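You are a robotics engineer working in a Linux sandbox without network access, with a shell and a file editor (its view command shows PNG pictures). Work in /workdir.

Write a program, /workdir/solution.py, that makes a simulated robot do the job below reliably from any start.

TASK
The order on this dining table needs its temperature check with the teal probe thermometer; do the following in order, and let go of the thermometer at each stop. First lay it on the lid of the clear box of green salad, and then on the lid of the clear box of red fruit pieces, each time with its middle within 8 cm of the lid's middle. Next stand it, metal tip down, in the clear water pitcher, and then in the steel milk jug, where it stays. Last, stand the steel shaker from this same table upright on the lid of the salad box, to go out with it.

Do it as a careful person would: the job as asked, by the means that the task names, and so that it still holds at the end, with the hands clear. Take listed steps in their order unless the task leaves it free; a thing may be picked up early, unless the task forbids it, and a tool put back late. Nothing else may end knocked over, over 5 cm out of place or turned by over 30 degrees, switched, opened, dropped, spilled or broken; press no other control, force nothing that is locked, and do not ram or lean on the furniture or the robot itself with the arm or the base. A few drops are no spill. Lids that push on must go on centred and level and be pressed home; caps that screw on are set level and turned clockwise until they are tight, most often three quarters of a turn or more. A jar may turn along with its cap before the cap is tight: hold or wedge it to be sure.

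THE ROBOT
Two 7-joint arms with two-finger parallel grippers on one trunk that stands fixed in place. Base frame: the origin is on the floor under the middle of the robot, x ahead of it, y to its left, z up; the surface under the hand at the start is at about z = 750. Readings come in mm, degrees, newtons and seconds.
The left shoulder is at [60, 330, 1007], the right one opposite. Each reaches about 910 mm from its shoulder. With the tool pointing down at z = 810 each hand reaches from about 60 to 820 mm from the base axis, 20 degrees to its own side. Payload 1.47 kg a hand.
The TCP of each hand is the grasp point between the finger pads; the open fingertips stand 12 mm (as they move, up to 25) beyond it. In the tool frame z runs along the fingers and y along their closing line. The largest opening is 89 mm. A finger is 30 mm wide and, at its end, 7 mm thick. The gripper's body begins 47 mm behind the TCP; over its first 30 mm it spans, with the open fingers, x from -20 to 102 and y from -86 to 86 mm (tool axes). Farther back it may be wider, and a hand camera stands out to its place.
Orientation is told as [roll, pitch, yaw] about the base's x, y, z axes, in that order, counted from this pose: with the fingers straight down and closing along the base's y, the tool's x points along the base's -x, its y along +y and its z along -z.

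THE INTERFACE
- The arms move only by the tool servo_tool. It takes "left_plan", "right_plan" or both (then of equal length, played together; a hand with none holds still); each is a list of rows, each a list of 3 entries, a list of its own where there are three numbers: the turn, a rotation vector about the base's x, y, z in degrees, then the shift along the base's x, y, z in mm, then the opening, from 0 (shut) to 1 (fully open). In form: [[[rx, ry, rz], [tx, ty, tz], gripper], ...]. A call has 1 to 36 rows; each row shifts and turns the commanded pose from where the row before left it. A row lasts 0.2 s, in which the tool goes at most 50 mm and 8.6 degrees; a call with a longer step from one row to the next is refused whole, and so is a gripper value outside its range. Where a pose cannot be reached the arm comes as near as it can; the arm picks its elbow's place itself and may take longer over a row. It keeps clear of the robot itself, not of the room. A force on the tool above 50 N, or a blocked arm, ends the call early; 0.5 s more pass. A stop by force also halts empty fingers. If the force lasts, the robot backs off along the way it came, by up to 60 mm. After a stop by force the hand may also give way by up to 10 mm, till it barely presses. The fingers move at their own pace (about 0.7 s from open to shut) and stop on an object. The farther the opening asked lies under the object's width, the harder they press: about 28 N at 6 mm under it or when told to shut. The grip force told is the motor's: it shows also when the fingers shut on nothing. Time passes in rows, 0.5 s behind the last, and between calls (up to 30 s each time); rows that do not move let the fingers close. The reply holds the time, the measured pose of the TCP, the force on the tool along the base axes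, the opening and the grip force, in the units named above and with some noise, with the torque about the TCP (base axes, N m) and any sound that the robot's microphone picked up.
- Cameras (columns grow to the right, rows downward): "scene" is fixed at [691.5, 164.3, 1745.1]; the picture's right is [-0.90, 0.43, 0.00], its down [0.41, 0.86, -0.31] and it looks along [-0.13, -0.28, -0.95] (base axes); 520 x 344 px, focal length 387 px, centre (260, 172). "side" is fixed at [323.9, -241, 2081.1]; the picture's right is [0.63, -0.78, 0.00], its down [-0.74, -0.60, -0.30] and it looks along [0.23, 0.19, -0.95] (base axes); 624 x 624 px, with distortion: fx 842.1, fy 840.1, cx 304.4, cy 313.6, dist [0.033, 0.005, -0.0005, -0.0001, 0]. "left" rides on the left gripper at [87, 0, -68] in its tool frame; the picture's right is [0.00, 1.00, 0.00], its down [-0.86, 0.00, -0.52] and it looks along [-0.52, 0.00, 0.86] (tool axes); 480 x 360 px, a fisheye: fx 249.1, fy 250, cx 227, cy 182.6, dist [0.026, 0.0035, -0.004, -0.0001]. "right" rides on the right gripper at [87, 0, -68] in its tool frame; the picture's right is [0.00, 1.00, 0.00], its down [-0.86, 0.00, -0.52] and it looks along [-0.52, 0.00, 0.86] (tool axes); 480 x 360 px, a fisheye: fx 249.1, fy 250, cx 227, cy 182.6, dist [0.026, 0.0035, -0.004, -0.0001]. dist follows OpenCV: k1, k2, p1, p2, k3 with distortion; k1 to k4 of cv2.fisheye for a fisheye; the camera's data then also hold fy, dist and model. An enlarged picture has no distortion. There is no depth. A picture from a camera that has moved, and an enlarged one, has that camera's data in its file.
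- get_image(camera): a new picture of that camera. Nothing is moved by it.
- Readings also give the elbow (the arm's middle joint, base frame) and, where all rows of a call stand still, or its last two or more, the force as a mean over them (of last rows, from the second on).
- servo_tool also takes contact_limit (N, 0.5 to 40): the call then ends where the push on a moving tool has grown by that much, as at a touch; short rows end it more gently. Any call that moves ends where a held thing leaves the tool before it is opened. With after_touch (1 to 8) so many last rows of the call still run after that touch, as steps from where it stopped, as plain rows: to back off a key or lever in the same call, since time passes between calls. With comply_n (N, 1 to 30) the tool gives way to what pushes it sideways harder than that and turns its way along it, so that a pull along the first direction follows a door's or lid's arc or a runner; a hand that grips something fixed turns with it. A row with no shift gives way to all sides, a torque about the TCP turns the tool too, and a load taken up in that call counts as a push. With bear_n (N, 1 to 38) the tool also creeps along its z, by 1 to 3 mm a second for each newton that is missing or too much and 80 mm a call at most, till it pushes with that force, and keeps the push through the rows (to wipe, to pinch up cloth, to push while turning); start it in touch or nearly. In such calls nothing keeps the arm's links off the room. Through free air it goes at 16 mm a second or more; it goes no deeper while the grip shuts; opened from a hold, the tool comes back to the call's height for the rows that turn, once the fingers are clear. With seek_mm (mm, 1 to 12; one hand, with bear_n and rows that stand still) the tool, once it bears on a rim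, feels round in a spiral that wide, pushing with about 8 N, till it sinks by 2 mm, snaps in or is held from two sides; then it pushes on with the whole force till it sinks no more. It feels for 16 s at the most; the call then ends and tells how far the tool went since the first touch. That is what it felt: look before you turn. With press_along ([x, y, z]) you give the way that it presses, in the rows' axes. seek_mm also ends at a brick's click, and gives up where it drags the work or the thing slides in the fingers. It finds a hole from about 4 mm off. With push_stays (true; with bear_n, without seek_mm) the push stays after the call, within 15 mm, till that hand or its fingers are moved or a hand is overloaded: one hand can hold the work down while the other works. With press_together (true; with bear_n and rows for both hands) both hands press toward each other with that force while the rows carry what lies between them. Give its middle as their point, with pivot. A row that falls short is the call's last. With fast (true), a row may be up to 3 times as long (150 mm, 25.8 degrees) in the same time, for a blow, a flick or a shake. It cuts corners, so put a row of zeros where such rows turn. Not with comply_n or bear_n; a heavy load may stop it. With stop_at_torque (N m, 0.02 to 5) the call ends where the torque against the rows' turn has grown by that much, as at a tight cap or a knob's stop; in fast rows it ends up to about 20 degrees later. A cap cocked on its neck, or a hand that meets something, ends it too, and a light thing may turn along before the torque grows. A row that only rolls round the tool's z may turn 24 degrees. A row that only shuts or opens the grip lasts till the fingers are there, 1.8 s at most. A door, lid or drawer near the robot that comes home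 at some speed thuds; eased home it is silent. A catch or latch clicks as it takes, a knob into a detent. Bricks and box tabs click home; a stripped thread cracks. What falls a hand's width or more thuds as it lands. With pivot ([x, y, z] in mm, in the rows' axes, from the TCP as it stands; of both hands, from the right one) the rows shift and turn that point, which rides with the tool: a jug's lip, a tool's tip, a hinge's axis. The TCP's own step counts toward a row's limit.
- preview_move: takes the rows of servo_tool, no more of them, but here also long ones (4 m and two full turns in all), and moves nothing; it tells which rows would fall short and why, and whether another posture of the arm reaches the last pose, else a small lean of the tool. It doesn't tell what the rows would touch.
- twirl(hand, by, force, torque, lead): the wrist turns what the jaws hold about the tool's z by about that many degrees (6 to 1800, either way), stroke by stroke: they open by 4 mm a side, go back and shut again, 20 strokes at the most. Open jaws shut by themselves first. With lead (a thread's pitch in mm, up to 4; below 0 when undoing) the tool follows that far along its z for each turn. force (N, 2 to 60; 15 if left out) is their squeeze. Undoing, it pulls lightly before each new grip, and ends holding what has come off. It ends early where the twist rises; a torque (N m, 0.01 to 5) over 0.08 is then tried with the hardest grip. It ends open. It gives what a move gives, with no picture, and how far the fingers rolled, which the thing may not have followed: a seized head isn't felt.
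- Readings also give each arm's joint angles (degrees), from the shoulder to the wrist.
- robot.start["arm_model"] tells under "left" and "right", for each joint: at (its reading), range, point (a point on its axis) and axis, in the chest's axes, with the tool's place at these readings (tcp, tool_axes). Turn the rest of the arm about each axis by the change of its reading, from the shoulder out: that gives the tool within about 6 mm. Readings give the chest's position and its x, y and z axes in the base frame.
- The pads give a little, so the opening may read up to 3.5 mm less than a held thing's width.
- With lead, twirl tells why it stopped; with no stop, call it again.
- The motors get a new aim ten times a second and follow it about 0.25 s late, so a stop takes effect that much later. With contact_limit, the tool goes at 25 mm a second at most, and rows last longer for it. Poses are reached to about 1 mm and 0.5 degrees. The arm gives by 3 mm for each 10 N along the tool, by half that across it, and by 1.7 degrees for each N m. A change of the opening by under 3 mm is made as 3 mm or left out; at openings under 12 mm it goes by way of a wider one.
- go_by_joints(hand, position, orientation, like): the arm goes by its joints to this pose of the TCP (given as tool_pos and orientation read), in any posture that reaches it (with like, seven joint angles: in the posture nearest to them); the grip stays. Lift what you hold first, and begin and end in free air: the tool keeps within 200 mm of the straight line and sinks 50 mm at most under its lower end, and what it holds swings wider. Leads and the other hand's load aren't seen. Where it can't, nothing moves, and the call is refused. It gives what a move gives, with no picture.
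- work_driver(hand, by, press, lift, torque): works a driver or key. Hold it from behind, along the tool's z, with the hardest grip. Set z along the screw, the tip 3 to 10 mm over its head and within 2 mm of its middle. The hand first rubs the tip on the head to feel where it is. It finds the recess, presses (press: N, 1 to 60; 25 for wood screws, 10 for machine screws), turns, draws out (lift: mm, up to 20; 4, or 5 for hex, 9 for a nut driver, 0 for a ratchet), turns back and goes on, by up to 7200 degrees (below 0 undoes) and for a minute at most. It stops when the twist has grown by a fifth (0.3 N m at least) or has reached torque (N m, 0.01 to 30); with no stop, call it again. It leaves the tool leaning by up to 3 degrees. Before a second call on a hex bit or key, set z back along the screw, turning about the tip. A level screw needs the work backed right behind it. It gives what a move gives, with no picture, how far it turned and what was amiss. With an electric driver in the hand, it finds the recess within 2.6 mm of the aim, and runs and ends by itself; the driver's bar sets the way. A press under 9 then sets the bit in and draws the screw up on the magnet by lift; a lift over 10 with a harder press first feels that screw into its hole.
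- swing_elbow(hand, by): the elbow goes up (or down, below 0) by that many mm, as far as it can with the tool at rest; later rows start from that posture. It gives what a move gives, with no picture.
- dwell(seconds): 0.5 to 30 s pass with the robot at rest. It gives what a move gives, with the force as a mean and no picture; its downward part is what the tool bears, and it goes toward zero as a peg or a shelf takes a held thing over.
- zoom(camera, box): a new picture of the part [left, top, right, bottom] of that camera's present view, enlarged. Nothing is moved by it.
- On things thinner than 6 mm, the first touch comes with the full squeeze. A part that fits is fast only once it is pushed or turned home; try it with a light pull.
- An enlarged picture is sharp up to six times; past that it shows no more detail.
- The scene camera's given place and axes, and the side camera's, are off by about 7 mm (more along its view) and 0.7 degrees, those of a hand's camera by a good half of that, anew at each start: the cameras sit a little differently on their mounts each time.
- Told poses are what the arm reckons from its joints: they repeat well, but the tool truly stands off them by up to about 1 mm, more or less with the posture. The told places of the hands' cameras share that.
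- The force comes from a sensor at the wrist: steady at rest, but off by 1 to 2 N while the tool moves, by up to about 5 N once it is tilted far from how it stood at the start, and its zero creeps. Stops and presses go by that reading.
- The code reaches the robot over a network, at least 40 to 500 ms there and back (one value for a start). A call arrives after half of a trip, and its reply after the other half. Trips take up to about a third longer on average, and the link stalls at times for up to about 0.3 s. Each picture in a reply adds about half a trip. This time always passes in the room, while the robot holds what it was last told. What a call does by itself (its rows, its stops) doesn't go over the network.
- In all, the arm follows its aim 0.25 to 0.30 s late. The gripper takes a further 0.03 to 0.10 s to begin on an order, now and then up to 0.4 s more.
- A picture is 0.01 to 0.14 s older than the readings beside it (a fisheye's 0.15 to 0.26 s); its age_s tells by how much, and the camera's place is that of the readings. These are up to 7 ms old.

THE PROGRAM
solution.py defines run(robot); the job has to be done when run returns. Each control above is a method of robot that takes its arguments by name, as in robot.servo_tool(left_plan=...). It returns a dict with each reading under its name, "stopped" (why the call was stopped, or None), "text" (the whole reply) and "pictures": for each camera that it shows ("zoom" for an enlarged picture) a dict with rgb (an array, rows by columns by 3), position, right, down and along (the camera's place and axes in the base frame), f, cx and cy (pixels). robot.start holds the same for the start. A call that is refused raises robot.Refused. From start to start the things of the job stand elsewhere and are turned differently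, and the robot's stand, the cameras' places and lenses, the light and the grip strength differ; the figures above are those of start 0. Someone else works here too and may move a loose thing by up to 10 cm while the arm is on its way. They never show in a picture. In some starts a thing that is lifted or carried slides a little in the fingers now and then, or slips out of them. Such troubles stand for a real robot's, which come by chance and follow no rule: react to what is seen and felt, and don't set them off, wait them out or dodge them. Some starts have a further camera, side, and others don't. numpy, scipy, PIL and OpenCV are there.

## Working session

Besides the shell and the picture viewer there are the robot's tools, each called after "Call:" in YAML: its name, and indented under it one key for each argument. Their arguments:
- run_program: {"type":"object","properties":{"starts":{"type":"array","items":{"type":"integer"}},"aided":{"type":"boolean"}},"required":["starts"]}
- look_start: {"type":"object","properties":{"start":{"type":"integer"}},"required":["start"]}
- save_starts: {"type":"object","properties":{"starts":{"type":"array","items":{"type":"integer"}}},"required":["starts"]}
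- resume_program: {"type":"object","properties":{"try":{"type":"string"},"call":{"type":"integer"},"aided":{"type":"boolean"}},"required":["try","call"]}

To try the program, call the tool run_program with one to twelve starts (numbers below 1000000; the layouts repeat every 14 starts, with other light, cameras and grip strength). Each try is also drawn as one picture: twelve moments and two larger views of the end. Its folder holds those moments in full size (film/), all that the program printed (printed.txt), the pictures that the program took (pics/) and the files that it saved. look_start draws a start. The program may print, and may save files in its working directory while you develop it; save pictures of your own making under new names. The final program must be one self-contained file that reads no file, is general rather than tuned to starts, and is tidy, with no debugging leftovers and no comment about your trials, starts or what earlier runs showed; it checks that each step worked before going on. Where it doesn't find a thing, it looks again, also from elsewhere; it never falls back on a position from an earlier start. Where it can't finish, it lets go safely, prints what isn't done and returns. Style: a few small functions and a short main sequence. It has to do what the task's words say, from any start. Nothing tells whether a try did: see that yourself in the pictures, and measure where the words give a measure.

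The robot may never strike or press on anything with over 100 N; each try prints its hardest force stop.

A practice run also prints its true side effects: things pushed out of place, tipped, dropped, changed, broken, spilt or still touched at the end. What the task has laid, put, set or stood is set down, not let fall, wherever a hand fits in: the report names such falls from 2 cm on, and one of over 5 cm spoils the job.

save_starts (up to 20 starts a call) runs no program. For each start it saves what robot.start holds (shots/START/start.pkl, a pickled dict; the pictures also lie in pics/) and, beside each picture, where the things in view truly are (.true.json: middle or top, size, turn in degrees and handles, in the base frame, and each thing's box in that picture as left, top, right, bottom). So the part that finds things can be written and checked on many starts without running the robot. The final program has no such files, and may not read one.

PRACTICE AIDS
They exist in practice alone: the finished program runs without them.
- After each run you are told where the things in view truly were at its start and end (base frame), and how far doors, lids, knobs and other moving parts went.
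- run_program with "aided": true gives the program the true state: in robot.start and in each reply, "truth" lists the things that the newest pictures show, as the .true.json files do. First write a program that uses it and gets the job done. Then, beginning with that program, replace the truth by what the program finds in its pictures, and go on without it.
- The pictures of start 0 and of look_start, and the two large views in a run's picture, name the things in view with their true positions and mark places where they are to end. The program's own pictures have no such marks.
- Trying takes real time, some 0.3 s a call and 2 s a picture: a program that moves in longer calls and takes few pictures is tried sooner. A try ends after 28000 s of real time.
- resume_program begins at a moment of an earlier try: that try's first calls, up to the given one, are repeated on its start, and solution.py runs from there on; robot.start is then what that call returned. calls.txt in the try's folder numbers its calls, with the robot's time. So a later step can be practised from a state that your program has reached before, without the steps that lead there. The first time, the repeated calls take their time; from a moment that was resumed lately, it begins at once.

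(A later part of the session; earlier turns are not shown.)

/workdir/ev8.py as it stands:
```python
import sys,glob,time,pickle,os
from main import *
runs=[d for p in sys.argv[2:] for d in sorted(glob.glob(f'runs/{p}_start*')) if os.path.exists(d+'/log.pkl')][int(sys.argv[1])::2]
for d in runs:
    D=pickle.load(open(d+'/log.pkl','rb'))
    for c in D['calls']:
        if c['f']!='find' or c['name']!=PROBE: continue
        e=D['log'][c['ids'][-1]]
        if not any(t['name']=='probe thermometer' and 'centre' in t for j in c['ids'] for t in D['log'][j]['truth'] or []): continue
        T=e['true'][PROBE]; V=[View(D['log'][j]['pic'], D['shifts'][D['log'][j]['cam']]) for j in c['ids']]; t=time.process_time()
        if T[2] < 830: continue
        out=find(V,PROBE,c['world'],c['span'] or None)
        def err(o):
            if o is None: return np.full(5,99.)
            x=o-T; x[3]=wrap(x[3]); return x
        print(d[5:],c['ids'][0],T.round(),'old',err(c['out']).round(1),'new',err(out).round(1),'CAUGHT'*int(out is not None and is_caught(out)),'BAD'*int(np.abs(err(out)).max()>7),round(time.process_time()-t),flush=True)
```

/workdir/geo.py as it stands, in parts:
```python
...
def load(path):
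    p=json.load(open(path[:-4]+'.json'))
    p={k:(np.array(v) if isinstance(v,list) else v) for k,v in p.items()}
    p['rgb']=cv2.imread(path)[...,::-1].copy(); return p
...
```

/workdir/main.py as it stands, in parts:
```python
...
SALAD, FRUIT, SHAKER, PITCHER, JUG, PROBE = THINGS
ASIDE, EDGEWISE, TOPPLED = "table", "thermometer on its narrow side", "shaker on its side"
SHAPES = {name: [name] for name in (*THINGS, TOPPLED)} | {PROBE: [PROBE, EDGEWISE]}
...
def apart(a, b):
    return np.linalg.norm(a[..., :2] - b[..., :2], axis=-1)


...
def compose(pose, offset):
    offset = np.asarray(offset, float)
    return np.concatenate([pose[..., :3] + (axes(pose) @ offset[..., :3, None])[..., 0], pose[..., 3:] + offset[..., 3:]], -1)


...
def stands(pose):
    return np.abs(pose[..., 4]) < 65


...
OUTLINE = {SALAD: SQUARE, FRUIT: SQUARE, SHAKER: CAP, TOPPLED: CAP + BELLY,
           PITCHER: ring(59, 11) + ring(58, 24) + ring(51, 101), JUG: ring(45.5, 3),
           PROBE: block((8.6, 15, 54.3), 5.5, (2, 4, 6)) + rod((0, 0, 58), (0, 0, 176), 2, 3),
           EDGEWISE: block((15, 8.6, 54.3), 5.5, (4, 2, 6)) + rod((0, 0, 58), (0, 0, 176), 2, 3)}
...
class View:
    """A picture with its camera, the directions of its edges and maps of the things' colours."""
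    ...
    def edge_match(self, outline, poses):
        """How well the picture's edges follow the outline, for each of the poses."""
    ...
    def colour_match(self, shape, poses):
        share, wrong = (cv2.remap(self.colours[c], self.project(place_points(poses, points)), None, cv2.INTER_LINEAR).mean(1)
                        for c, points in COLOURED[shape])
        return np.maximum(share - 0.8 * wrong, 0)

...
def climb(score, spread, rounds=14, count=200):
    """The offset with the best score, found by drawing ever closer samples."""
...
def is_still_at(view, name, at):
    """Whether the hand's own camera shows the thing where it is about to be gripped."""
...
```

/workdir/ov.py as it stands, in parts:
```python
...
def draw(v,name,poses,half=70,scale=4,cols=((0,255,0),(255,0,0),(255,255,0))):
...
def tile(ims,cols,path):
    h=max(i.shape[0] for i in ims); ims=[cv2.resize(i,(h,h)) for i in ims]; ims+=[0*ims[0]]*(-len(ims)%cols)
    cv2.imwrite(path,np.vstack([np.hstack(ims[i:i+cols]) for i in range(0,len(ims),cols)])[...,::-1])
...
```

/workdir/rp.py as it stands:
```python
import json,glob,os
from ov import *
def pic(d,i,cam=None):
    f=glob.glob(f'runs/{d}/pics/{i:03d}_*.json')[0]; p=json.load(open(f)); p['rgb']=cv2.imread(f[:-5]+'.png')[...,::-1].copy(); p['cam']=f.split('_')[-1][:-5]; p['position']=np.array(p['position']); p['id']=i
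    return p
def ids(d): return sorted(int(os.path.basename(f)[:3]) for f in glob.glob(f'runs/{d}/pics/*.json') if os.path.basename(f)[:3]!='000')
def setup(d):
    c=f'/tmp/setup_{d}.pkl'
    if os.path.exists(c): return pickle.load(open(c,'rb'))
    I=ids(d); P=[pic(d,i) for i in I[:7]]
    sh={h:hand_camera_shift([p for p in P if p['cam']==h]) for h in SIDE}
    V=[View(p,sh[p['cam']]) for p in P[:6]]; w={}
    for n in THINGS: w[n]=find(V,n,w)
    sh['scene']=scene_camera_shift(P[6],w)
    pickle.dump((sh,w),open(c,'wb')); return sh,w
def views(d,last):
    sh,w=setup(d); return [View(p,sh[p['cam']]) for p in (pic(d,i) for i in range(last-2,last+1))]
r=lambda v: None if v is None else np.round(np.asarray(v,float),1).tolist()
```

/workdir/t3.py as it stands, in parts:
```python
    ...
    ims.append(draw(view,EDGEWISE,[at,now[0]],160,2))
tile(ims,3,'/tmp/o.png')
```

Call:
resume_program:
  try: "035_start128"
  call: 138
  aided: true

```text
start 128: the program ran to its end; ended at 1304 s after 372 calls; force stops 0; side effects: none; picture: runs/036_start128/film.png
truly, at the start (base frame, mm): probe thermometer middle [408.0, -43.0, 760.0], turned -6.0 degrees; salad box middle [572.0, 67.0, 780.0], turned 68.0 degrees; fruit box middle [380.0, 123.0, 780.0], turned -56.0 degrees; water pitcher top [540.0, -200.0, 754.0], turned -100.0 degrees; oregano shaker middle [440.0, 330.0, 815.0], turned 0.0 degrees; water pitcher middle [540.0, -229.0, 830.0], turned 0.0 degrees; milk jug middle [778.0, 134.0, 825.0], turned 60.0 degrees
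truly, at the end (base frame, mm): probe thermometer middle [752.0, 141.0, 860.0], turned -72.0 degrees; salad box middle [572.0, 67.0, 780.0], turned 68.0 degrees; fruit box middle [380.0, 124.0, 780.0], turned -55.0 degrees; oregano shaker middle [571.0, 68.0, 875.0], turned -26.0 degrees; water pitcher middle [540.0, -229.0, 830.0], turned 0.0 degrees
```

```bash
cd /workdir && cat runs/036_start128/notes.txt | tail -n +7 | cut -c1-190; sed -i "s/for c in D\['calls'\]:/for c in D.get('calls',[]):/" ev8.py; (timeout 560 python ev8.py 0 017 018 019 020 021 028 035 > /tmp/a.txt & timeout 560 python ev8.py 1 017 018 019 020 021 028 035 > /tmp/b.txt; wait); cat /tmp/a.txt /tmp/b.txt | wc -l; tail -qn1 /tmp/a.txt /tmp/b.txt | cut -c1-30; grep -hE "BAD|CAUGHT" /tmp/a.txt /tmp/b.txt
```

```text
thermometer -> milk jug: None t=359 (0.6s)
thermometer -> water pitcher: None t=359 (0.7s)
thermometer -> table: ('left', [558.0, 181.5, 783.3, 44.4, 0.0], [-160.0, 0.0, 17.3, 0.0, 90.0]) t=388 (15.6s)
    find thermometer [7, 8, 9] [438.2, 64.4, 772.1, 44.0, 101.2] ev [1.38, 0.89, 0.0] err [-5.1, -2.8, 6.1, -0.4, 11.2] BAD (6.4s)
  pick False width 54.0 (23.9s)
    find thermometer [10, 11, 12] [440.4, 67.9, 766.0, 43.5, 90.0] ev [1.22, 0.98, 0.0] err [-2.9, 0.7, 0.0, -0.9, 0.0] (6.8s)
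thermometer -> milk jug: None t=395 (0.6s)
thermometer -> water pitcher: None t=395 (0.6s)
thermometer -> table: ('right', [556.0, 177.6, 784.5, 43.5, 5.0], [-160.3, 0.0, 4.6, 0.0, 85.0]) t=429 (39.9s)
    find thermometer [13, 14, 15] [446.0, 69.5, 766.0, 44.7, 90.0] ev [0.43, 1.41, 0.0] err [2.6, 2.3, 0.0, 0.3, 0.0] (6.0s)
    still False [16] (0.1s)
  pick False width 54.0 (57.5s)
    find thermometer [17, 18, 19] [443.9, 67.7, 771.8, 44.4, 100.2] ev [0.34, 1.58, 0.0] err [0.5, 0.4, 5.8, -0.0, 10.2] BAD (6.3s)
thermometer -> milk jug: None t=457 (0.6s)
thermometer -> water pitcher: None t=457 (0.6s)
thermometer -> table: ('right', [555.4, 176.8, 819.5, 44.4, 10.0], [-162.0, 0.0, 20.0, 0.0, 90.2]) t=476 (29.8s)
    find thermometer [20, 21, 22] [445.3, 69.2, 766.0, 44.7, 90.0] ev [0.45, 1.41, 0.0] err [2.0, 1.9, 0.0, 0.3, 0.0] (6.2s)
  pick False width 54.0 (22.0s)
    find thermometer [23, 24, 25] [445.4, 69.4, 766.0, 44.6, 90.0] ev [0.43, 1.42, 0.0] err [2.1, 2.2, 0.0, 0.2, 0.0] (6.4s)
thermometer -> milk jug: None t=482 (0.6s)
thermometer -> water pitcher: None t=482 (0.6s)
thermometer -> table: ('left', [560.4, 182.8, 785.5, 44.6, -10.0], [-155.6, -0.0, 47.3, 0.0, 100.0]) t=513 (51.5s)
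    find thermometer [26, 27, 28] [442.5, 69.9, 766.0, 43.7, 90.0] ev [1.3, 1.0, 0.55] err [-0.8, 2.6, 0.0, -0.7, 0.0] (6.1s)
    still False [29] (0.1s)
  pick False width 54.0 (74.7s)
    find thermometer [30, 31, 32] [442.2, 68.8, 766.0, 44.1, 90.0] ev [1.36, 0.96, 0.5] err [-1.1, 1.5, 0.0, -0.3, 0.0] (6.9s)
    find salad box [33, 35, 37, 34, 36, 38] [571.0, 67.6, 810.0, 68.4, 0.0] ev [0.38, 0.22, 0.33, 0.34, 0.05, 0.1] err [-1.0, 0.6, 0.0, 0.4, 0.0] (1.3s)
    find fruit box [33, 35, 37, 34, 36, 38] [374.2, 128.5, 810.0, 38.0, 0.0] ev [0.57, 0.16, 0.08, 0.52, 0.0, 0.23] err [-5.8, 4.5, 0.0, 3.0, 0.0] (0.8s)
    find shaker [33, 35, 37, 34, 36, 38] [440.6, 330.8, 859.0, 0.0, 0.0] ev [1.08, 0.21, 1.22, 0.0, 0.07, 0.01] err [0.6, 0.8, 0.0, 0.0, 0.0] (1.0s)
    find water pitcher [33, 35, 37, 34, 36, 38] [541.5, -198.7, 910.0, 270.0, 0.0] ev [0.55, 0.79, 0.53, 0.78, 0.86, 0.58] err [1.5, 1.3, 0.0, 0.0, 0.0] (2.2s)
    find milk jug [33, 35, 37, 34, 36, 38] [752.5, 148.8, 900.0, 334.0, 0.0] ev [0.01, 1.0, 0.98, 0.27, 0.93, 0.03] err [-0.3, 0.4, 0.0, 3.7, 0.0] (0.9s)
    find thermometer [33, 35, 37, 34, 36, 38] [443.7, 69.0, 766.0, 44.4, 90.0] ev [1.32, 1.43, 0.38, 1.36, 0.14, 0.76] err [0.4, 1.7, 0.0, 0.0, 0.0] (12.9s)
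thermometer -> milk jug: None t=573 (0.6s)
thermometer -> water pitcher: None t=573 (0.6s)
thermometer -> table: ('right', [556.3, 179.4, 786.4, 44.4, 15.0], [-157.6, 0.0, -21.1, 0.0, 75.0]) t=603 (24.2s)
    find thermometer [40, 41, 42] [443.7, 67.0, 773.6, 45.0, 102.7] ev [0.26, 1.59, 0.0] err [0.4, -0.3, 7.6, 0.7, 12.7] BAD (5.9s)
  pick False width 54.0 (28.5s)
    find thermometer [43, 44, 45] [446.0, 69.1, 766.0, 45.1, 90.0] ev [0.46, 1.39, 0.0] err [2.7, 1.8, 0.0, 0.7, 0.0] (6.8s)
thermometer -> milk jug: None t=610 (0.6s)
thermometer -> water pitcher: None t=610 (0.6s)
thermometer -> table: ('left', [559.9, 183.5, 785.5, -134.9, 10.0], [155.6, 0.0, 47.3, 0.0, -100.0]) t=643 (41.4s)
    find thermometer [46, 47, 48] [441.0, 70.9, 766.0, 45.6, 90.0] ev [0.05, 1.23, 0.92] err [-2.3, 3.6, 0.0, 1.2, 0.0] (6.1s)
    still False [49] (0.1s)
  pick False width 54.0 (56.1s)
    find thermometer [50, 51, 52] [440.8, 71.7, 766.0, 46.4, 90.0] ev [0.06, 1.29, 0.95] err [-2.5, 4.5, 0.0, 2.0, 0.0] (6.8s)
thermometer -> milk jug: None t=670 (0.6s)
thermometer -> water pitcher: None t=670 (0.6s)
thermometer -> table: ('right', [550.6, 187.2, 784.5, 46.4, 5.0], [-160.3, -0.0, 4.6, 0.0, 85.0]) t=694 (40.3s)
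    find thermometer [53, 54, 55] [444.5, 69.6, 773.4, 44.7, 99.1] ev [0.43, 1.62, 0.0] err [1.2, 2.4, 7.4, 0.4, 9.1] BAD (6.4s)
    still False [56] (0.2s)
  pick False width 54.0 (55.8s)
    find thermometer [57, 58, 59] [443.6, 67.0, 774.4, 45.1, 103.5] ev [0.28, 1.54, 0.0] err [0.2, -0.3, 8.4, 0.7, 13.5] BAD (6.6s)
thermometer -> milk jug: None t=720 (0.6s)
thermometer -> water pitcher: None t=720 (0.7s)
thermometer -> table: ('right', [551.7, 175.6, 832.0, 45.1, 15.0], [-163.0, 0.0, 16.0, 0.0, 88.5]) t=720 (20.8s)
    find thermometer [60, 61, 62] [444.9, 68.2, 766.0, 45.1, 90.0] ev [0.47, 1.34, 0.0] err [1.6, 1.0, 0.0, 0.7, 0.0] (6.3s)
  pick False width 54.0 (16.6s)
    find thermometer [63, 64, 65] [444.9, 68.1, 766.0, 45.1, 90.0] ev [0.47, 1.34, 0.0] err [1.5, 0.9, 0.0, 0.7, 0.0] (6.8s)
    find salad box [66, 68, 70, 67, 69, 71] [571.9, 67.6, 810.0, 68.0, 0.0] ev [0.42, 0.21, 0.31, 0.34, 0.04, 0.1] err [-0.1, 0.6, 0.0, -0.0, 0.0] (0.8s)
    find fruit box [66, 68, 70, 67, 69, 71] [382.0, 125.8, 810.0, 35.8, 0.0] ev [0.47, 0.21, 0.15, 0.47, 0.0, 0.25] err [2.0, 1.8, 0.0, 0.8, 0.0] (0.8s)
    find shaker [66, 68, 70, 67, 69, 71] [440.1, 330.6, 859.0, 0.0, 0.0] ev [1.09, 0.15, 1.2, 0.0, 0.09, 0.01] err [0.1, 0.6, 0.0, 0.0, 0.0] (1.0s)
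    find water pitcher [66, 68, 70, 67, 69, 71] [541.6, -198.6, 910.0, 270.0, 0.0] ev [0.53, 0.72, 0.53, 0.78, 0.84, 0.6] err [1.6, 1.4, 0.0, 0.0, 0.0] (2.2s)
    find milk jug [66, 68, 70, 67, 69, 71] [752.6, 149.0, 900.0, 332.0, 0.0] ev [0.01, 0.98, 0.91, 0.28, 0.95, 0.06] err [-0.3, 0.6, 0.0, 1.7, 0.0] (0.9s)
    find thermometer [66, 68, 70, 67, 69, 71] [443.5, 69.3, 766.0, 44.7, 90.0] ev [1.4, 1.47, 0.33, 1.35, 0.13, 0.85] err [0.2, 2.1, 0.0, 0.3, 0.0] (13.1s)
thermometer -> milk jug: None t=778 (0.6s)
thermometer -> water pitcher: None t=778 (0.6s)
thermometer -> table: ('left', [555.6, 180.3, 786.4, 44.7, 15.0], [-157.6, -0.0, -21.1, 0.0, 75.0]) t=806 (17.8s)
    find thermometer [73, 74, 75] [442.5, 69.5, 766.0, 43.2, 90.0] ev [1.24, 0.96, 0.0] err [-0.9, 2.2, 0.0, -1.2, 0.0] (6.3s)
    still False [76] (0.1s)
  pick False width 54.0 (58.5s)
    find thermometer [77, 78, 79] [437.8, 63.5, 768.9, 44.0, 100.8] ev [1.41, 0.9, 0.0] err [-5.6, -3.8, 2.9, -0.4, 10.8] BAD (6.8s)
thermometer -> milk jug: None t=833 (0.6s)
thermometer -> water pitcher: None t=833 (0.6s)
thermometer -> table: ('right', [547.8, 169.7, 820.3, 44.0, 25.0], [-160.3, 0.0, -18.0, 0.0, 75.8]) t=858 (42.7s)
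    find thermometer [80, 81, 82] [444.8, 68.3, 766.0, 44.6, 90.0] ev [0.4, 1.38, 0.0] err [1.4, 1.0, 0.0, 0.2, 0.0] (6.2s)
  pick False width 54.0 (23.0s)
    find thermometer [83, 84, 85] [444.7, 68.5, 766.0, 44.8, 90.0] ev [0.41, 1.35, 0.0] err [1.4, 1.2, 0.0, 0.4, 0.0] (6.9s)
thermometer -> milk jug: None t=864 (0.6s)
thermometer -> water pitcher: None t=864 (0.6s)
thermometer -> table: ('left', [560.7, 183.4, 787.0, -135.2, 20.0], [146.3, 0.0, 75.6, 0.0, -110.0]) t=897 (41.7s)
    find thermometer [86, 87, 88] [442.7, 70.3, 766.0, 43.2, 90.0] ev [0.21, 0.86, 1.3] err [-0.6, 3.0, 0.0, -1.2, 0.0] (6.3s)
    still False [89] (0.1s)
  pick False width 54.0 (61.0s)
    find thermometer [90, 91, 92] [442.8, 70.0, 766.0, 42.8, 90.0] ev [0.21, 0.82, 1.35] err [-0.6, 2.7, 0.0, -1.6, 0.0] (6.9s)
thermometer -> milk jug: None t=924 (0.6s)
thermometer -> water pitcher: None t=924 (0.6s)
thermometer -> table: ('left', [560.2, 178.6, 783.3, -137.2, 0.0], [160.0, 0.0, 17.3, 0.0, -90.0]) t=943 (29.8s)
    find thermometer [93, 94, 95] [440.8, 72.6, 766.0, 46.7, 90.0] ev [0.05, 1.28, 0.68] err [-2.5, 5.4, 0.0, 2.3, 0.0] (6.6s)
    still False [96] (0.1s)
  pick False width 54.0 (53.5s)
    find thermometer [97, 98, 99] [440.4, 72.8, 766.0, 47.0, 90.0] ev [0.06, 1.27, 0.56] err [-3.0, 5.5, 0.0, 2.6, 0.0] (6.5s)
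    find salad box [100, 102, 104, 101, 103, 105] [570.9, 67.8, 810.0, 68.5, 0.0] ev [0.33, 0.21, 0.32, 0.37, 0.05, 0.14] err [-1.1, 0.8, 0.0, 0.5, 0.0] (0.8s)
    find fruit box [100, 102, 104, 101, 103, 105] [377.2, 130.4, 810.0, 35.4, 0.0] ev [0.49, 0.12, 0.07, 0.55, 0.0, 0.24] err [-2.8, 6.4, 0.0, 0.4, 0.0] (0.8s)
    find shaker [100, 102, 104, 101, 103, 105] [440.4, 330.3, 859.0, 0.0, 0.0] ev [1.09, 0.17, 1.2, 0.0, 0.07, 0.02] err [0.4, 0.3, 0.0, 0.0, 0.0] (1.0s)
    find water pitcher [100, 102, 104, 101, 103, 105] [541.3, -198.7, 910.0, 270.0, 0.0] ev [0.55, 0.75, 0.53, 0.77, 0.83, 0.58] err [1.3, 1.3, 0.0, 0.0, 0.0] (2.4s)
    find milk jug [100, 102, 104, 101, 103, 105] [753.1, 147.9, 900.0, 334.0, 0.0] ev [0.0, 0.96, 1.02, 0.26, 0.79, -0.0] err [0.3, -0.5, 0.0, 3.7, 0.0] (0.9s)
    find thermometer [100, 102, 104, 101, 103, 105] [443.5, 69.3, 766.0, 44.6, 90.0] ev [1.29, 1.39, 0.31, 1.38, 0.12, 0.73] err [0.2, 2.0, 0.0, 0.2, 0.0] (13.5s)
thermometer -> milk jug: None t=1004 (0.6s)
thermometer -> water pitcher: None t=1004 (0.6s)
thermometer -> table: ('left', [561.3, 185.4, 787.6, -135.4, 30.0], [132.4, 0.0, 101.3, 0.0, -120.0]) t=1034 (16.9s)
    find thermometer [107, 108, 109] [443.5, 70.1, 766.0, 42.8, 90.0] ev [0.47, 0.75, 1.41] err [0.1, 2.8, 0.0, -1.6, 0.0] (6.5s)
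    still True [110] (0.1s)
  pick True width 4.0 (54.9s)
  carry [437.6, 47.8, 760.0, 240.0, -90.0] width 4.0 (6.4s)
    true slide [-16.6, -0.2, 24.0, 0.5, -10.3]
  lower True off [-0.3, 0.5, -2.6, -0.0, -0.2] (16.8s)
    find thermometer [114, 115, 116] [437.0, 51.9, 766.0, 58.6, 90.0] ev [0.34, 0.93, 1.52] err [-0.8, 2.0, 0.0, -1.5, 0.0] (7.2s)
  placed False (0.0s)
thermometer -> milk jug: ('left', [416.5, 18.2, 785.5, -121.4, -10.0], [-35.5, -0.0, 26.1, 0.0, -80.0]) t=1096 (31.6s)
    find thermometer [117, 118, 119] [438.4, 49.5, 766.0, 59.9, 90.0] ev [1.59, 0.37, 1.29] err [0.7, -0.4, 0.0, -0.1, 0.0] (6.1s)
    still True [120] (0.1s)
    move left short by [0.3, 0.0, 0.0, -0.1, -0.1] stopped in row 3 (left hand): the held thing left the tool; the commanded pose is now the measured one 0.0 t 1119.9
  pick False width 54.0 (61.4s)
    find thermometer [121, 122, 123] [437.1, 42.5, 766.0, 67.3, 90.0] ev [1.42, 0.56, 1.43] err [1.1, -0.2, 0.0, 0.9, 0.0] (6.9s)
thermometer -> milk jug: ('left', [421.9, 6.1, 785.5, -112.7, -10.0], [-35.5, 0.0, 26.1, 0.0, -80.0]) t=1143 (28.2s)
    find thermometer [124, 125, 126] [437.4, 42.5, 766.0, 67.4, 90.0] ev [1.58, 0.44, 1.3] err [1.4, -0.2, 0.0, 0.9, 0.0] (6.2s)
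    still True [127] (0.1s)
  pick True width 20.0 (52.0s)
  carry [766.2, 111.9, 920.3, 290.0, -23.3] width 20.0 (13.3s)
    true slide [-0.7, 0.9, 0.8, 2.3, 1.7]
  lower True off [-0.1, 0.9, 3.0, -0.1, -0.5] (31.2s)
    find thermometer [131, 132, 133] [762.6, 117.5, 920.6, 105.3, 23.0] ev [1.26, 0.2, 0.49] err [1.4, 2.3, 4.5, -4.4, -2.9] (5.5s)
  placed True (0.0s)
shaker -> salad box: ('right', [439.9, 329.4, 860.7, 60.0, 30.0], [0.0, 0.0, 2.0, 0.0, -30.0]) t=1215 (37.0s)
    find shaker [134, 135, 136] [440.3, 330.8, 859.0, 0.0, 0.0] ev [1.53, 1.68, 1.09] err [0.3, 0.8, 0.0, 0.0, 0.0] (0.4s)
    still True [137] (0.0s)
    move right short by [0.3, -0.2, -3.0, -0.4, -0.3] stopped in row 3 (right hand): the held thing left the tool; the commanded pose is now the measured one 0.0 t 1232.0
  pick False width 88.4 (48.5s)
    find shaker [138, 139, 140] [446.8, 332.3, 859.0, 0.0, 0.0] ev [1.4, 1.45, 1.14] err [-0.2, 1.3, 0.0, 0.0, 0.0] (0.6s)
shaker -> salad box: ('left', [446.4, 332.3, 861.0, 0.0, 10.0], [0.0, 0.0, 2.0, 0.0, -10.0]) t=1252 (24.3s)
    find shaker [141, 142, 143] [446.6, 332.0, 859.0, 0.0, 0.0] ev [1.51, 0.04, 0.6] err [-0.4, 1.0, 0.0, 0.0, 0.0] (0.5s)
    still True [144] (0.0s)
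  pick True width 63.6 (31.7s)
  carry [570.9, 67.8, 919.0, 330.0, 0.0] width 63.6 (10.5s)
  lower True off [0.3, 0.5, 0.7, 0.1, 0.2] (15.5s)
    find shaker [148, 149, 150] [571.8, 68.9, 919.0, 0.0, 0.0] ev [1.52, 0.16, 0.25] err [0.8, 0.9, 0.0, 0.0, 0.0] (0.6s)
  placed True (0.0s)
    find thermometer [151, 152, 153] [759.9, 116.8, 919.0, 104.7, 24.4] ev [1.3, 0.22, 1.31] err [-1.3, 1.6, 2.8, -5.0, -1.6] (5.4s)
  placed True (0.0s)
    find shaker [154, 155, 156] [570.3, 68.2, 919.0, 0.0, 0.0] ev [1.03, 0.1, 1.51] err [-0.7, 0.2, 0.0, 0.0, 0.0] (0.5s)
  placed True (0.0s)
174
035_start129 44 [ 629. -111.  
035_start134 67 [671. -12. 914
019_start106 0 [631.  24. 939. -34.  50.] old [-0.5 17.  14.1  0.9  0.5] new [-0.5 16.9 14.   1.   0.6] CAUGHT BAD 10
019_start106 7 [631.  24. 939. -34.  50.] old [  5.5  17.3 -11.1  -1.   -5.8] new [  5.6  17.2 -11.   -1.   -5.5] CAUGHT BAD 4
019_start106 10 [631.  24. 939. -34.  50.] old [  5.4  17.3 -11.1  -1.1  -5.8] new [ 14.    8.4 -41.5  -4.6 -12.6]  BAD 5
019_start106 13 [631.  24. 939. -34.  50.] old [  5.3  16.9 -10.8  -1.1  -3.6] new [ 4.9 17.5 -6.2 -0.4 -4.2] CAUGHT BAD 4
019_start106 16 [635.  22. 938. -34.  50.] old [-3.9 24.7 11.8 -0.7  1.5] new [ 13.7   7.8 -37.3  -4.7 -14. ]  BAD 5
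019_start106 19 [635.  22. 938. -34.  50.] old [-4.1 24.3 12.6  0.1  1.8] new [ 11.1   7.4 -22.   -4.1 -23.5]  BAD 4
019_start106 22 [635.  22. 938. -34.  50.] old [-0.  20.5  7.1  0.  -5.1] new [ 24.3   0.4 -26.9  -5.4 -20.1]  BAD 4
019_start106 25 [635.  22. 938. -34.  50.] old [-3.7 24.7 21.5 -0.2  0.4] new [-3.4 24.1 20.8 -0.1  0.4] CAUGHT BAD 4
019_start106 28 [635.  22. 938. -34.  50.] old [ 0.7 19.7  4.   0.3 -4.2] new [-3.4 24.5 21.3 -0.2  0.4] CAUGHT BAD 5
019_start106 31 [635.  22. 938. -34.  50.] old [ 0.1 15.9 14.9 -3.2  2.3] new [ 0.1 15.9 14.9 -3.2  2.3] CAUGHT BAD 11
019_start106 38 [635.  22. 938. -34.  50.] old [  3.7   9.9 -22.1   0.9   6.3] new [  5.3   6.7 -79.9   2.    6.6]  BAD 4
019_start106 41 [635.  22. 938. -34.  50.] old [  4.6  10.7 -18.5   2.4   6.9] new [  5.3  16.6 -16.3  -1.1  -4.2] CAUGHT BAD 5
019_start106 44 [635.  22. 938. -34.  50.] old [ 4.9 11.8 -1.4  0.1  0.4] new [ 14.3   7.7 -33.   -4.1 -16.4]  BAD 4
019_start106 47 [635.  22. 938. -34.  50.] old [ 4.8 12.3 -0.4 -0.2 -0.4] new [  9.    8.2 -22.   -4.6 -23.4]  BAD 5
019_start106 50 [635.  22. 938. -34.  50.] old [ 5.4 10.5 -6.5 -0.1  0.1] new [-3.5 23.9 12.2 -0.1  1.8] CAUGHT BAD 4
019_start106 53 [636.  21. 939. -33.  49.] old [ 6.7 10.9 -3.8  0.1 -1.1] new [ 17.9   5.3 -24.5  -2.1 -21.6]  BAD 4
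019_start106 56 [636.  21. 939. -33.  49.] old [  8.7   4.4 -37.1  -2.1 -13.9] new [ 12.3   8.  -38.3  -3.6 -13.3]  BAD 4
019_start106 59 [636.  21. 939. -33.  49.] old [ 15.3  -0.8 -51.3   0.2  -6.7] new [ 11.7   8.5 -37.1  -3.9 -13.9]  BAD 4
019_start106 62 [636.  21. 939. -33.  49.] old [-1.8 15.7 12.2  1.4 -0. ] new [-1.8 15.7 12.2  1.4 -0. ] CAUGHT BAD 10
019_start106 69 [636.  21. 939. -33.  49.] old [ 2.5 18.  -4.   0.3 -3.7] new [ 10.   11.  -31.2  -4.6 -17.3]  BAD 4
019_start106 72 [636.  21. 939. -33.  49.] old [ 2.1 18.2 -2.8  0.3 -3.6] new [ 14.8   7.9 -31.7  -5.1 -17. ]  BAD 5
019_start106 75 [636.  21. 939. -33.  49.] old [ 3.4 17.3 -5.9  0.2 -4.3] new [ -4.5  18.8 -23.7  -8.7 -22.1]  BAD 4
019_start106 78 [636.  21. 939. -33.  49.] old [ 3.4 18.4  0.  -0.1 -5.2] new [ 3.4 18.4 -0.1 -0.  -5.2] CAUGHT BAD 5
019_start106 81 [636.  21. 939. -33.  49.] old [ 0.7 21.4 19.1 -0.5 -1.8] new [ 0.7 21.3 18.9 -0.5 -1.8] CAUGHT BAD 4
019_start106 84 [636.  21. 939. -33.  49.] old [ 0.7 21.3 18.8 -0.5 -1.8] new [ 0.7 21.3 18.8 -0.5 -1.8] CAUGHT BAD 4
019_start106 87 [636.  21. 939. -33.  49.] old [ 3.6 18.1  0.5 -0.2 -5.8] new [ 28.6  -3.  -32.7  -5.1 -16.4]  BAD 4
019_start106 90 [636.  21. 939. -33.  49.] old [ 3.2 18.3  0.9  0.1 -5.2] new [ 25.3  -0.9 -30.5  -5.6 -17.7]  BAD 5
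019_start106 93 [636.  21. 939. -33.  49.] old [ 0.7 17.  13.6  1.3 -0.1] new [ 0.7 17.2 13.5  1.3  0. ] CAUGHT BAD 10
019_start106 100 [636.  21. 939. -33.  49.] old [-1.6 16.6 12.3  1.1  0.4] new [-1.6 16.6 12.3  1.1  0.4] CAUGHT BAD 10
019_start106 107 [636.  21. 939. -33.  49.] old [ 3.9 18.  -0.3 -0.3 -6. ] new [ 13.9   7.5 -37.   -3.9 -13.9]  BAD 4
019_start106 110 [636.  21. 939. -33.  49.] old [ 3.8 18.1 -0.3 -0.3 -6.1] new [ 14.    7.4 -37.3  -3.8 -13.8]  BAD 4
019_start106 113 [636.  21. 939. -33.  49.] old [ 3.  18.6  5.5  0.7 -4.7] new [ 12.7   6.7 -21.7  -3.5 -23.5]  BAD 4
019_start106 116 [637.  20. 939. -32.  49.] old [ 4.6 18.3  0.9 -0.5 -3.2] new [ 4.6 18.3  0.9 -0.5 -3.2] CAUGHT BAD 5
021_start72 50 [666. 150. 940.  -5.  49.] old [ 0.2  1.7 -0.9  0.1  0.3] new [ 0.1  1.7 -1.1  0.1  0.3] CAUGHT  5
021_start72 53 [666. 150. 940.  -5.  49.] old [ 10.9   0.5 -13.   -0.3  -5.2] new [ 10.9   0.6 -13.   -0.3  -5.2] CAUGHT BAD 5
021_start72 56 [666. 150. 940.  -5.  49.] old [  9.3   0.7 -11.4  -0.3  -5.5] new [  9.3   0.7 -11.4  -0.3  -5.5] CAUGHT BAD 5
021_start72 59 [666. 150. 940.  -5.  49.] old [ 0.6  0.2 -0.6  0.2 -0.3] new [ 0.6  0.2 -0.6  0.2 -0.3] CAUGHT  5
021_start72 62 [666. 150. 940.  -5.  49.] old [ 0.4  0.9 -0.7  0.2  0.1] new [ 0.4  0.9 -0.6  0.2  0. ] CAUGHT  5
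021_start72 65 [666. 150. 940.  -5.  49.] old [ 1.2  1.4 -2.   0.5  0.2] new [ 1.2  1.4 -2.   0.5  0.2] CAUGHT  5
028_start90 64 [ 696. -181.  914.   -9.   28.] old [ 4.6  4.2 -1.7 14.   0.7] new [ 4.6  4.2 -1.7 14.   0.7]  BAD 5
035_start125 57 [721. -78. 914.   7.  28.] old [-0.3  3.   1.  12.8 -0.6] new [-0.3  3.   1.  12.8 -0.6]  BAD 5
020_start106 0 [631.  24. 939. -34.  50.] old [ 3.9  1.5 -0.6  0.9  0.1] new [ 3.9  1.5 -0.6  0.9  0.1] CAUGHT  9
020_start106 7 [631.  24. 939. -34.  50.] old [1.9 1.  0.7 0.6 1.2] new [1.9 1.  0.7 0.6 1.2] CAUGHT  4
020_start106 27 [674.  -5. 914. -32.  28.] old [ -3.5   2.9   6.4 -11.7  -4.9] new [ -3.5   2.9   6.4 -11.7  -4.9]  BAD 5
028_start89 57 [ 789. -124.  914.    9.   28.] old [-0.6 -2.4  2.8 -9.5 -1.9] new [-0.6 -2.4  2.8 -9.5 -1.9]  BAD 5
035_start126 57 [ 770. -157.  914.   -2.   28.] old [ 15.4 -34.6   2.1 111.2  61.5] new [ 2.1  5.6  1.2 12.1 -1.3]  BAD 5
035_start126 60 [ 770. -157.  914.   -2.   28.] old [ 1.4  4.3 -0.2 16.4 -0.4] new [ 1.4  4.3 -0.2 16.4 -0.4]  BAD 5
035_start126 63 [ 770. -157.  914.   -2.   28.] old [ 1.5  4.1 -0.3 16.1 -0.3] new [ 1.5  4.1 -0.3 16.1 -0.3]  BAD 5
```

```bash
cd /workdir && cat > ev12.py <<'E'
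from rp import *
ims=[]; out=[]
for f in sorted(glob.glob('runs/0[123]*/log.pkl')):
    if '019_' in f: continue
    D=pickle.load(open(f,'rb'))
    for c in D.get('calls',[]):
        if c['f']!='still': continue
        e=D['log'][c['ids'][0]]; name,at=c['name'],c['at']
        if name not in e['true']: continue
        T=e['true'][name]; out.append((f[5:-8],c['ids'][0],e['pic'],D['shifts'][e['cam']],name,at,T,e['poses'][e['cam']]))
pickle.dump(out,open('stills.pkl','wb')); print(len(out))
for src,i,p,sh,name,at,T,hp in out:
    v=View(p,sh); ok=is_still_at(v,name,at); off=apart(at,T)
    if ok and off<10: continue
    s=[]
    for shape in SHAPES[TOPPLED if name==SHAKER and not stands(at) else name]:
        o=climb(lambda d: v.edge_match(OUTLINE[shape], compose(at, d)), [2, 2, 2, 0, 0]); now=compose(at,o)[None]
        s.append((r(o[:3]),round(float(v.edge_match(OUTLINE[shape],now)[0]),2),round(float(v.colour_match(shape,now)[0]),2)))
    print(src,i,name[:5],ok,'off %.0f tilt %.0f dist %.0f'%(off,at[4],np.linalg.norm((hp-at)[:3])),s)
    if not ok and off<10: ims.append(draw(v,shape,[at],90,2))
tile(ims,5,'/tmp/o.png')
E
python ev12.py
```

```text
441
010_start25 20 therm False off 4 tilt 90 dist 21 [([7.4, -0.5, -5.9], 1.37, 0.97), ([4.1, -0.9, 5.5], 0.47, 0.83)]
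010_start29 10 therm False off 89 tilt 90 dist 24 [([3.4, -11.1, 10.0], 0.33, 0.0), ([-17.5, 0.4, -11.3], 0.21, 0.0)]
013_start54 10 therm False off 91 tilt -90 dist 55 [([-0.2, 2.4, 1.7], 0.17, 0.0), ([-2.0, 0.8, -8.0], 0.16, 0.0)]
013_start56 44 therm True off 85 tilt 90 dist 50 [([-0.3, 0.2, 0.1], 1.17, 1.0), ([-6.9, 1.8, 0.2], 0.6, 1.0)]
021_start69 10 therm False off 60 tilt -90 dist 30 [([-0.0, -1.4, 0.9], 0.18, 0.0), ([-1.3, -6.6, 3.2], 0.27, 0.0)]
022_start74 10 shake True off 46 tilt -90 dist 0 [([1.4, -0.4, 1.3], 0.96, 0.33)]
022_start74 30 shake True off 47 tilt 90 dist 0 [([-0.3, -2.4, 1.5], 0.73, 0.36)]
022_start74 37 shake True off 44 tilt 90 dist 1 [([3.5, -0.8, -0.1], 0.83, 0.53)]
022_start74 58 shake True off 45 tilt -90 dist 1 [([1.4, -0.2, 1.2], 1.03, 0.33)]
022_start74 65 shake False off 49 tilt 90 dist 1 [([-0.5, -9.2, 2.4], 0.77, 0.42)]
022_start74 79 shake True off 46 tilt 90 dist 1 [([-2.7, -2.3, -1.0], 0.77, 0.64)]
022_start74 100 shake True off 45 tilt -90 dist 1 [([1.6, -0.3, 0.9], 1.11, 0.29)]
022_start74 113 shake True off 43 tilt 90 dist 1 [([-2.6, -1.2, -3.5], 0.76, 0.7)]
024_start74 17 shake True off 46 tilt -90 dist 1 [([1.4, -0.4, 1.5], 1.03, 0.33)]
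024_start74 37 shake True off 46 tilt 90 dist 0 [([-1.1, -2.3, 0.5], 0.74, 0.45)]
024_start74 57 shake True off 46 tilt 90 dist 1 [([-3.6, 1.2, -3.1], 0.67, 0.57)]
024_start74 64 shake True off 47 tilt 90 dist 1 [([1.8, -1.5, 1.9], 0.64, 0.61)]
024_start74 71 shake True off 46 tilt 90 dist 1 [([-1.7, 3.2, -1.0], 0.66, 0.69)]
024_start74 91 shake True off 46 tilt 90 dist 1 [([-3.9, 0.1, -3.8], 0.6, 0.54)]
024_start74 98 shake True off 47 tilt 90 dist 0 [([-0.4, 2.4, 0.7], 0.64, 0.62)]
024_start74 105 shake False off 45 tilt 90 dist 0 [([-2.3, 1.5, -2.5], 0.4, 0.57)]
025_start74 17 shake True off 45 tilt -90 dist 1 [([1.6, -0.5, 0.7], 1.0, 0.34)]
025_start74 47 shake False off 7 tilt 0 dist 2 [([2.7, 0.5, 1.9], 0.48, 0.39)]
025_start74 74 shake False off 7 tilt 0 dist 2 [([-1.5, -1.7, -2.3], 0.48, 0.6)]
025_start74 127 shake False off 6 tilt 0 dist 2 [([8.1, 3.7, -10.1], 0.95, 0.58)]
025_start74 134 shake False off 6 tilt 0 dist 1 [([4.4, 4.0, -7.8], 0.8, 0.8)]
025_start74 174 shake False off 5 tilt 0 dist 2 [([6.1, -5.6, -10.0], 0.91, 0.16)]
025_start74 181 shake False off 5 tilt 0 dist 2 [([4.0, 2.7, -9.1], 0.8, 0.63)]
026_start74 17 shake True off 45 tilt -90 dist 1 [([1.4, -0.8, 0.6], 1.05, 0.34)]
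027_start76 30 shake True off 46 tilt 90 dist 0 [([-4.5, 4.6, -4.0], 0.62, 0.72)]
027_start76 40 shake True off 45 tilt -90 dist 1 [([1.2, -0.8, 0.5], 1.0, 0.37)]
027_start78 29 shake True off 47 tilt 90 dist 0 [([-2.8, -0.9, -1.8], 0.63, 0.45)]
027_start78 64 shake True off 44 tilt -90 dist 1 [([0.4, -0.3, -0.1], 0.78, 0.48)]
027_start83 23 shake False off 46 tilt 90 dist 0 [([7.5, 1.1, -0.5], 0.6, 0.47)]
027_start83 43 shake True off 41 tilt 90 dist 0 [([1.9, -4.8, 2.7], 0.7, 0.29)]
028_start88 57 shake False off 95 tilt 0 dist 2 [([1.4, -4.0, -0.5], 0.23, 0.0)]
035_start130 53 shake False off 71 tilt 0 dist 3 [([-4.6, 7.3, 1.6], 0.34, 0.0)]
035_start132 10 therm False off 102 tilt 90 dist 22 [([5.2, 8.9, 2.2], 0.18, 0.0), ([2.1, -1.3, -5.3], 0.1, 0.0)]
036_start128 16 therm False off 3 tilt 90 dist 160 [([-7.3, 7.7, 3.3], 0.44, 0.16), ([-2.0, 1.2, -1.6], 0.55, 0.25)]
036_start128 29 therm False off 3 tilt 90 dist 162 [([-5.4, -3.0, -19.7], 0.53, 0.5), ([6.5, 0.3, 16.9], 1.13, 0.78)]
036_start128 49 therm False off 4 tilt -90 dist 163 [([1.6, 0.5, 2.3], 0.16, 0.07), ([-2.0, -5.0, 4.7], 0.34, 0.02)]
036_start128 56 therm False off 3 tilt 99 dist 161 [([-4.8, 7.1, -10.9], 0.34, 0.08), ([-13.1, 2.1, 1.0], 0.8, 0.42)]
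036_start128 76 therm False off 2 tilt 90 dist 159 [([-1.2, -0.6, 6.0], 0.32, 0.0), ([-12.9, -0.7, -14.4], 0.26, 0.0)]
036_start128 89 therm False off 3 tilt -90 dist 165 [([1.3, -0.8, 10.3], 0.26, 0.15), ([-6.8, -1.8, 1.1], 0.51, 0.17)]
036_start128 96 therm False off 6 tilt -90 dist 160 [([3.3, -11.1, -5.1], 0.22, 0.0), ([12.1, -13.8, 3.8], 0.21, 0.0)]
```

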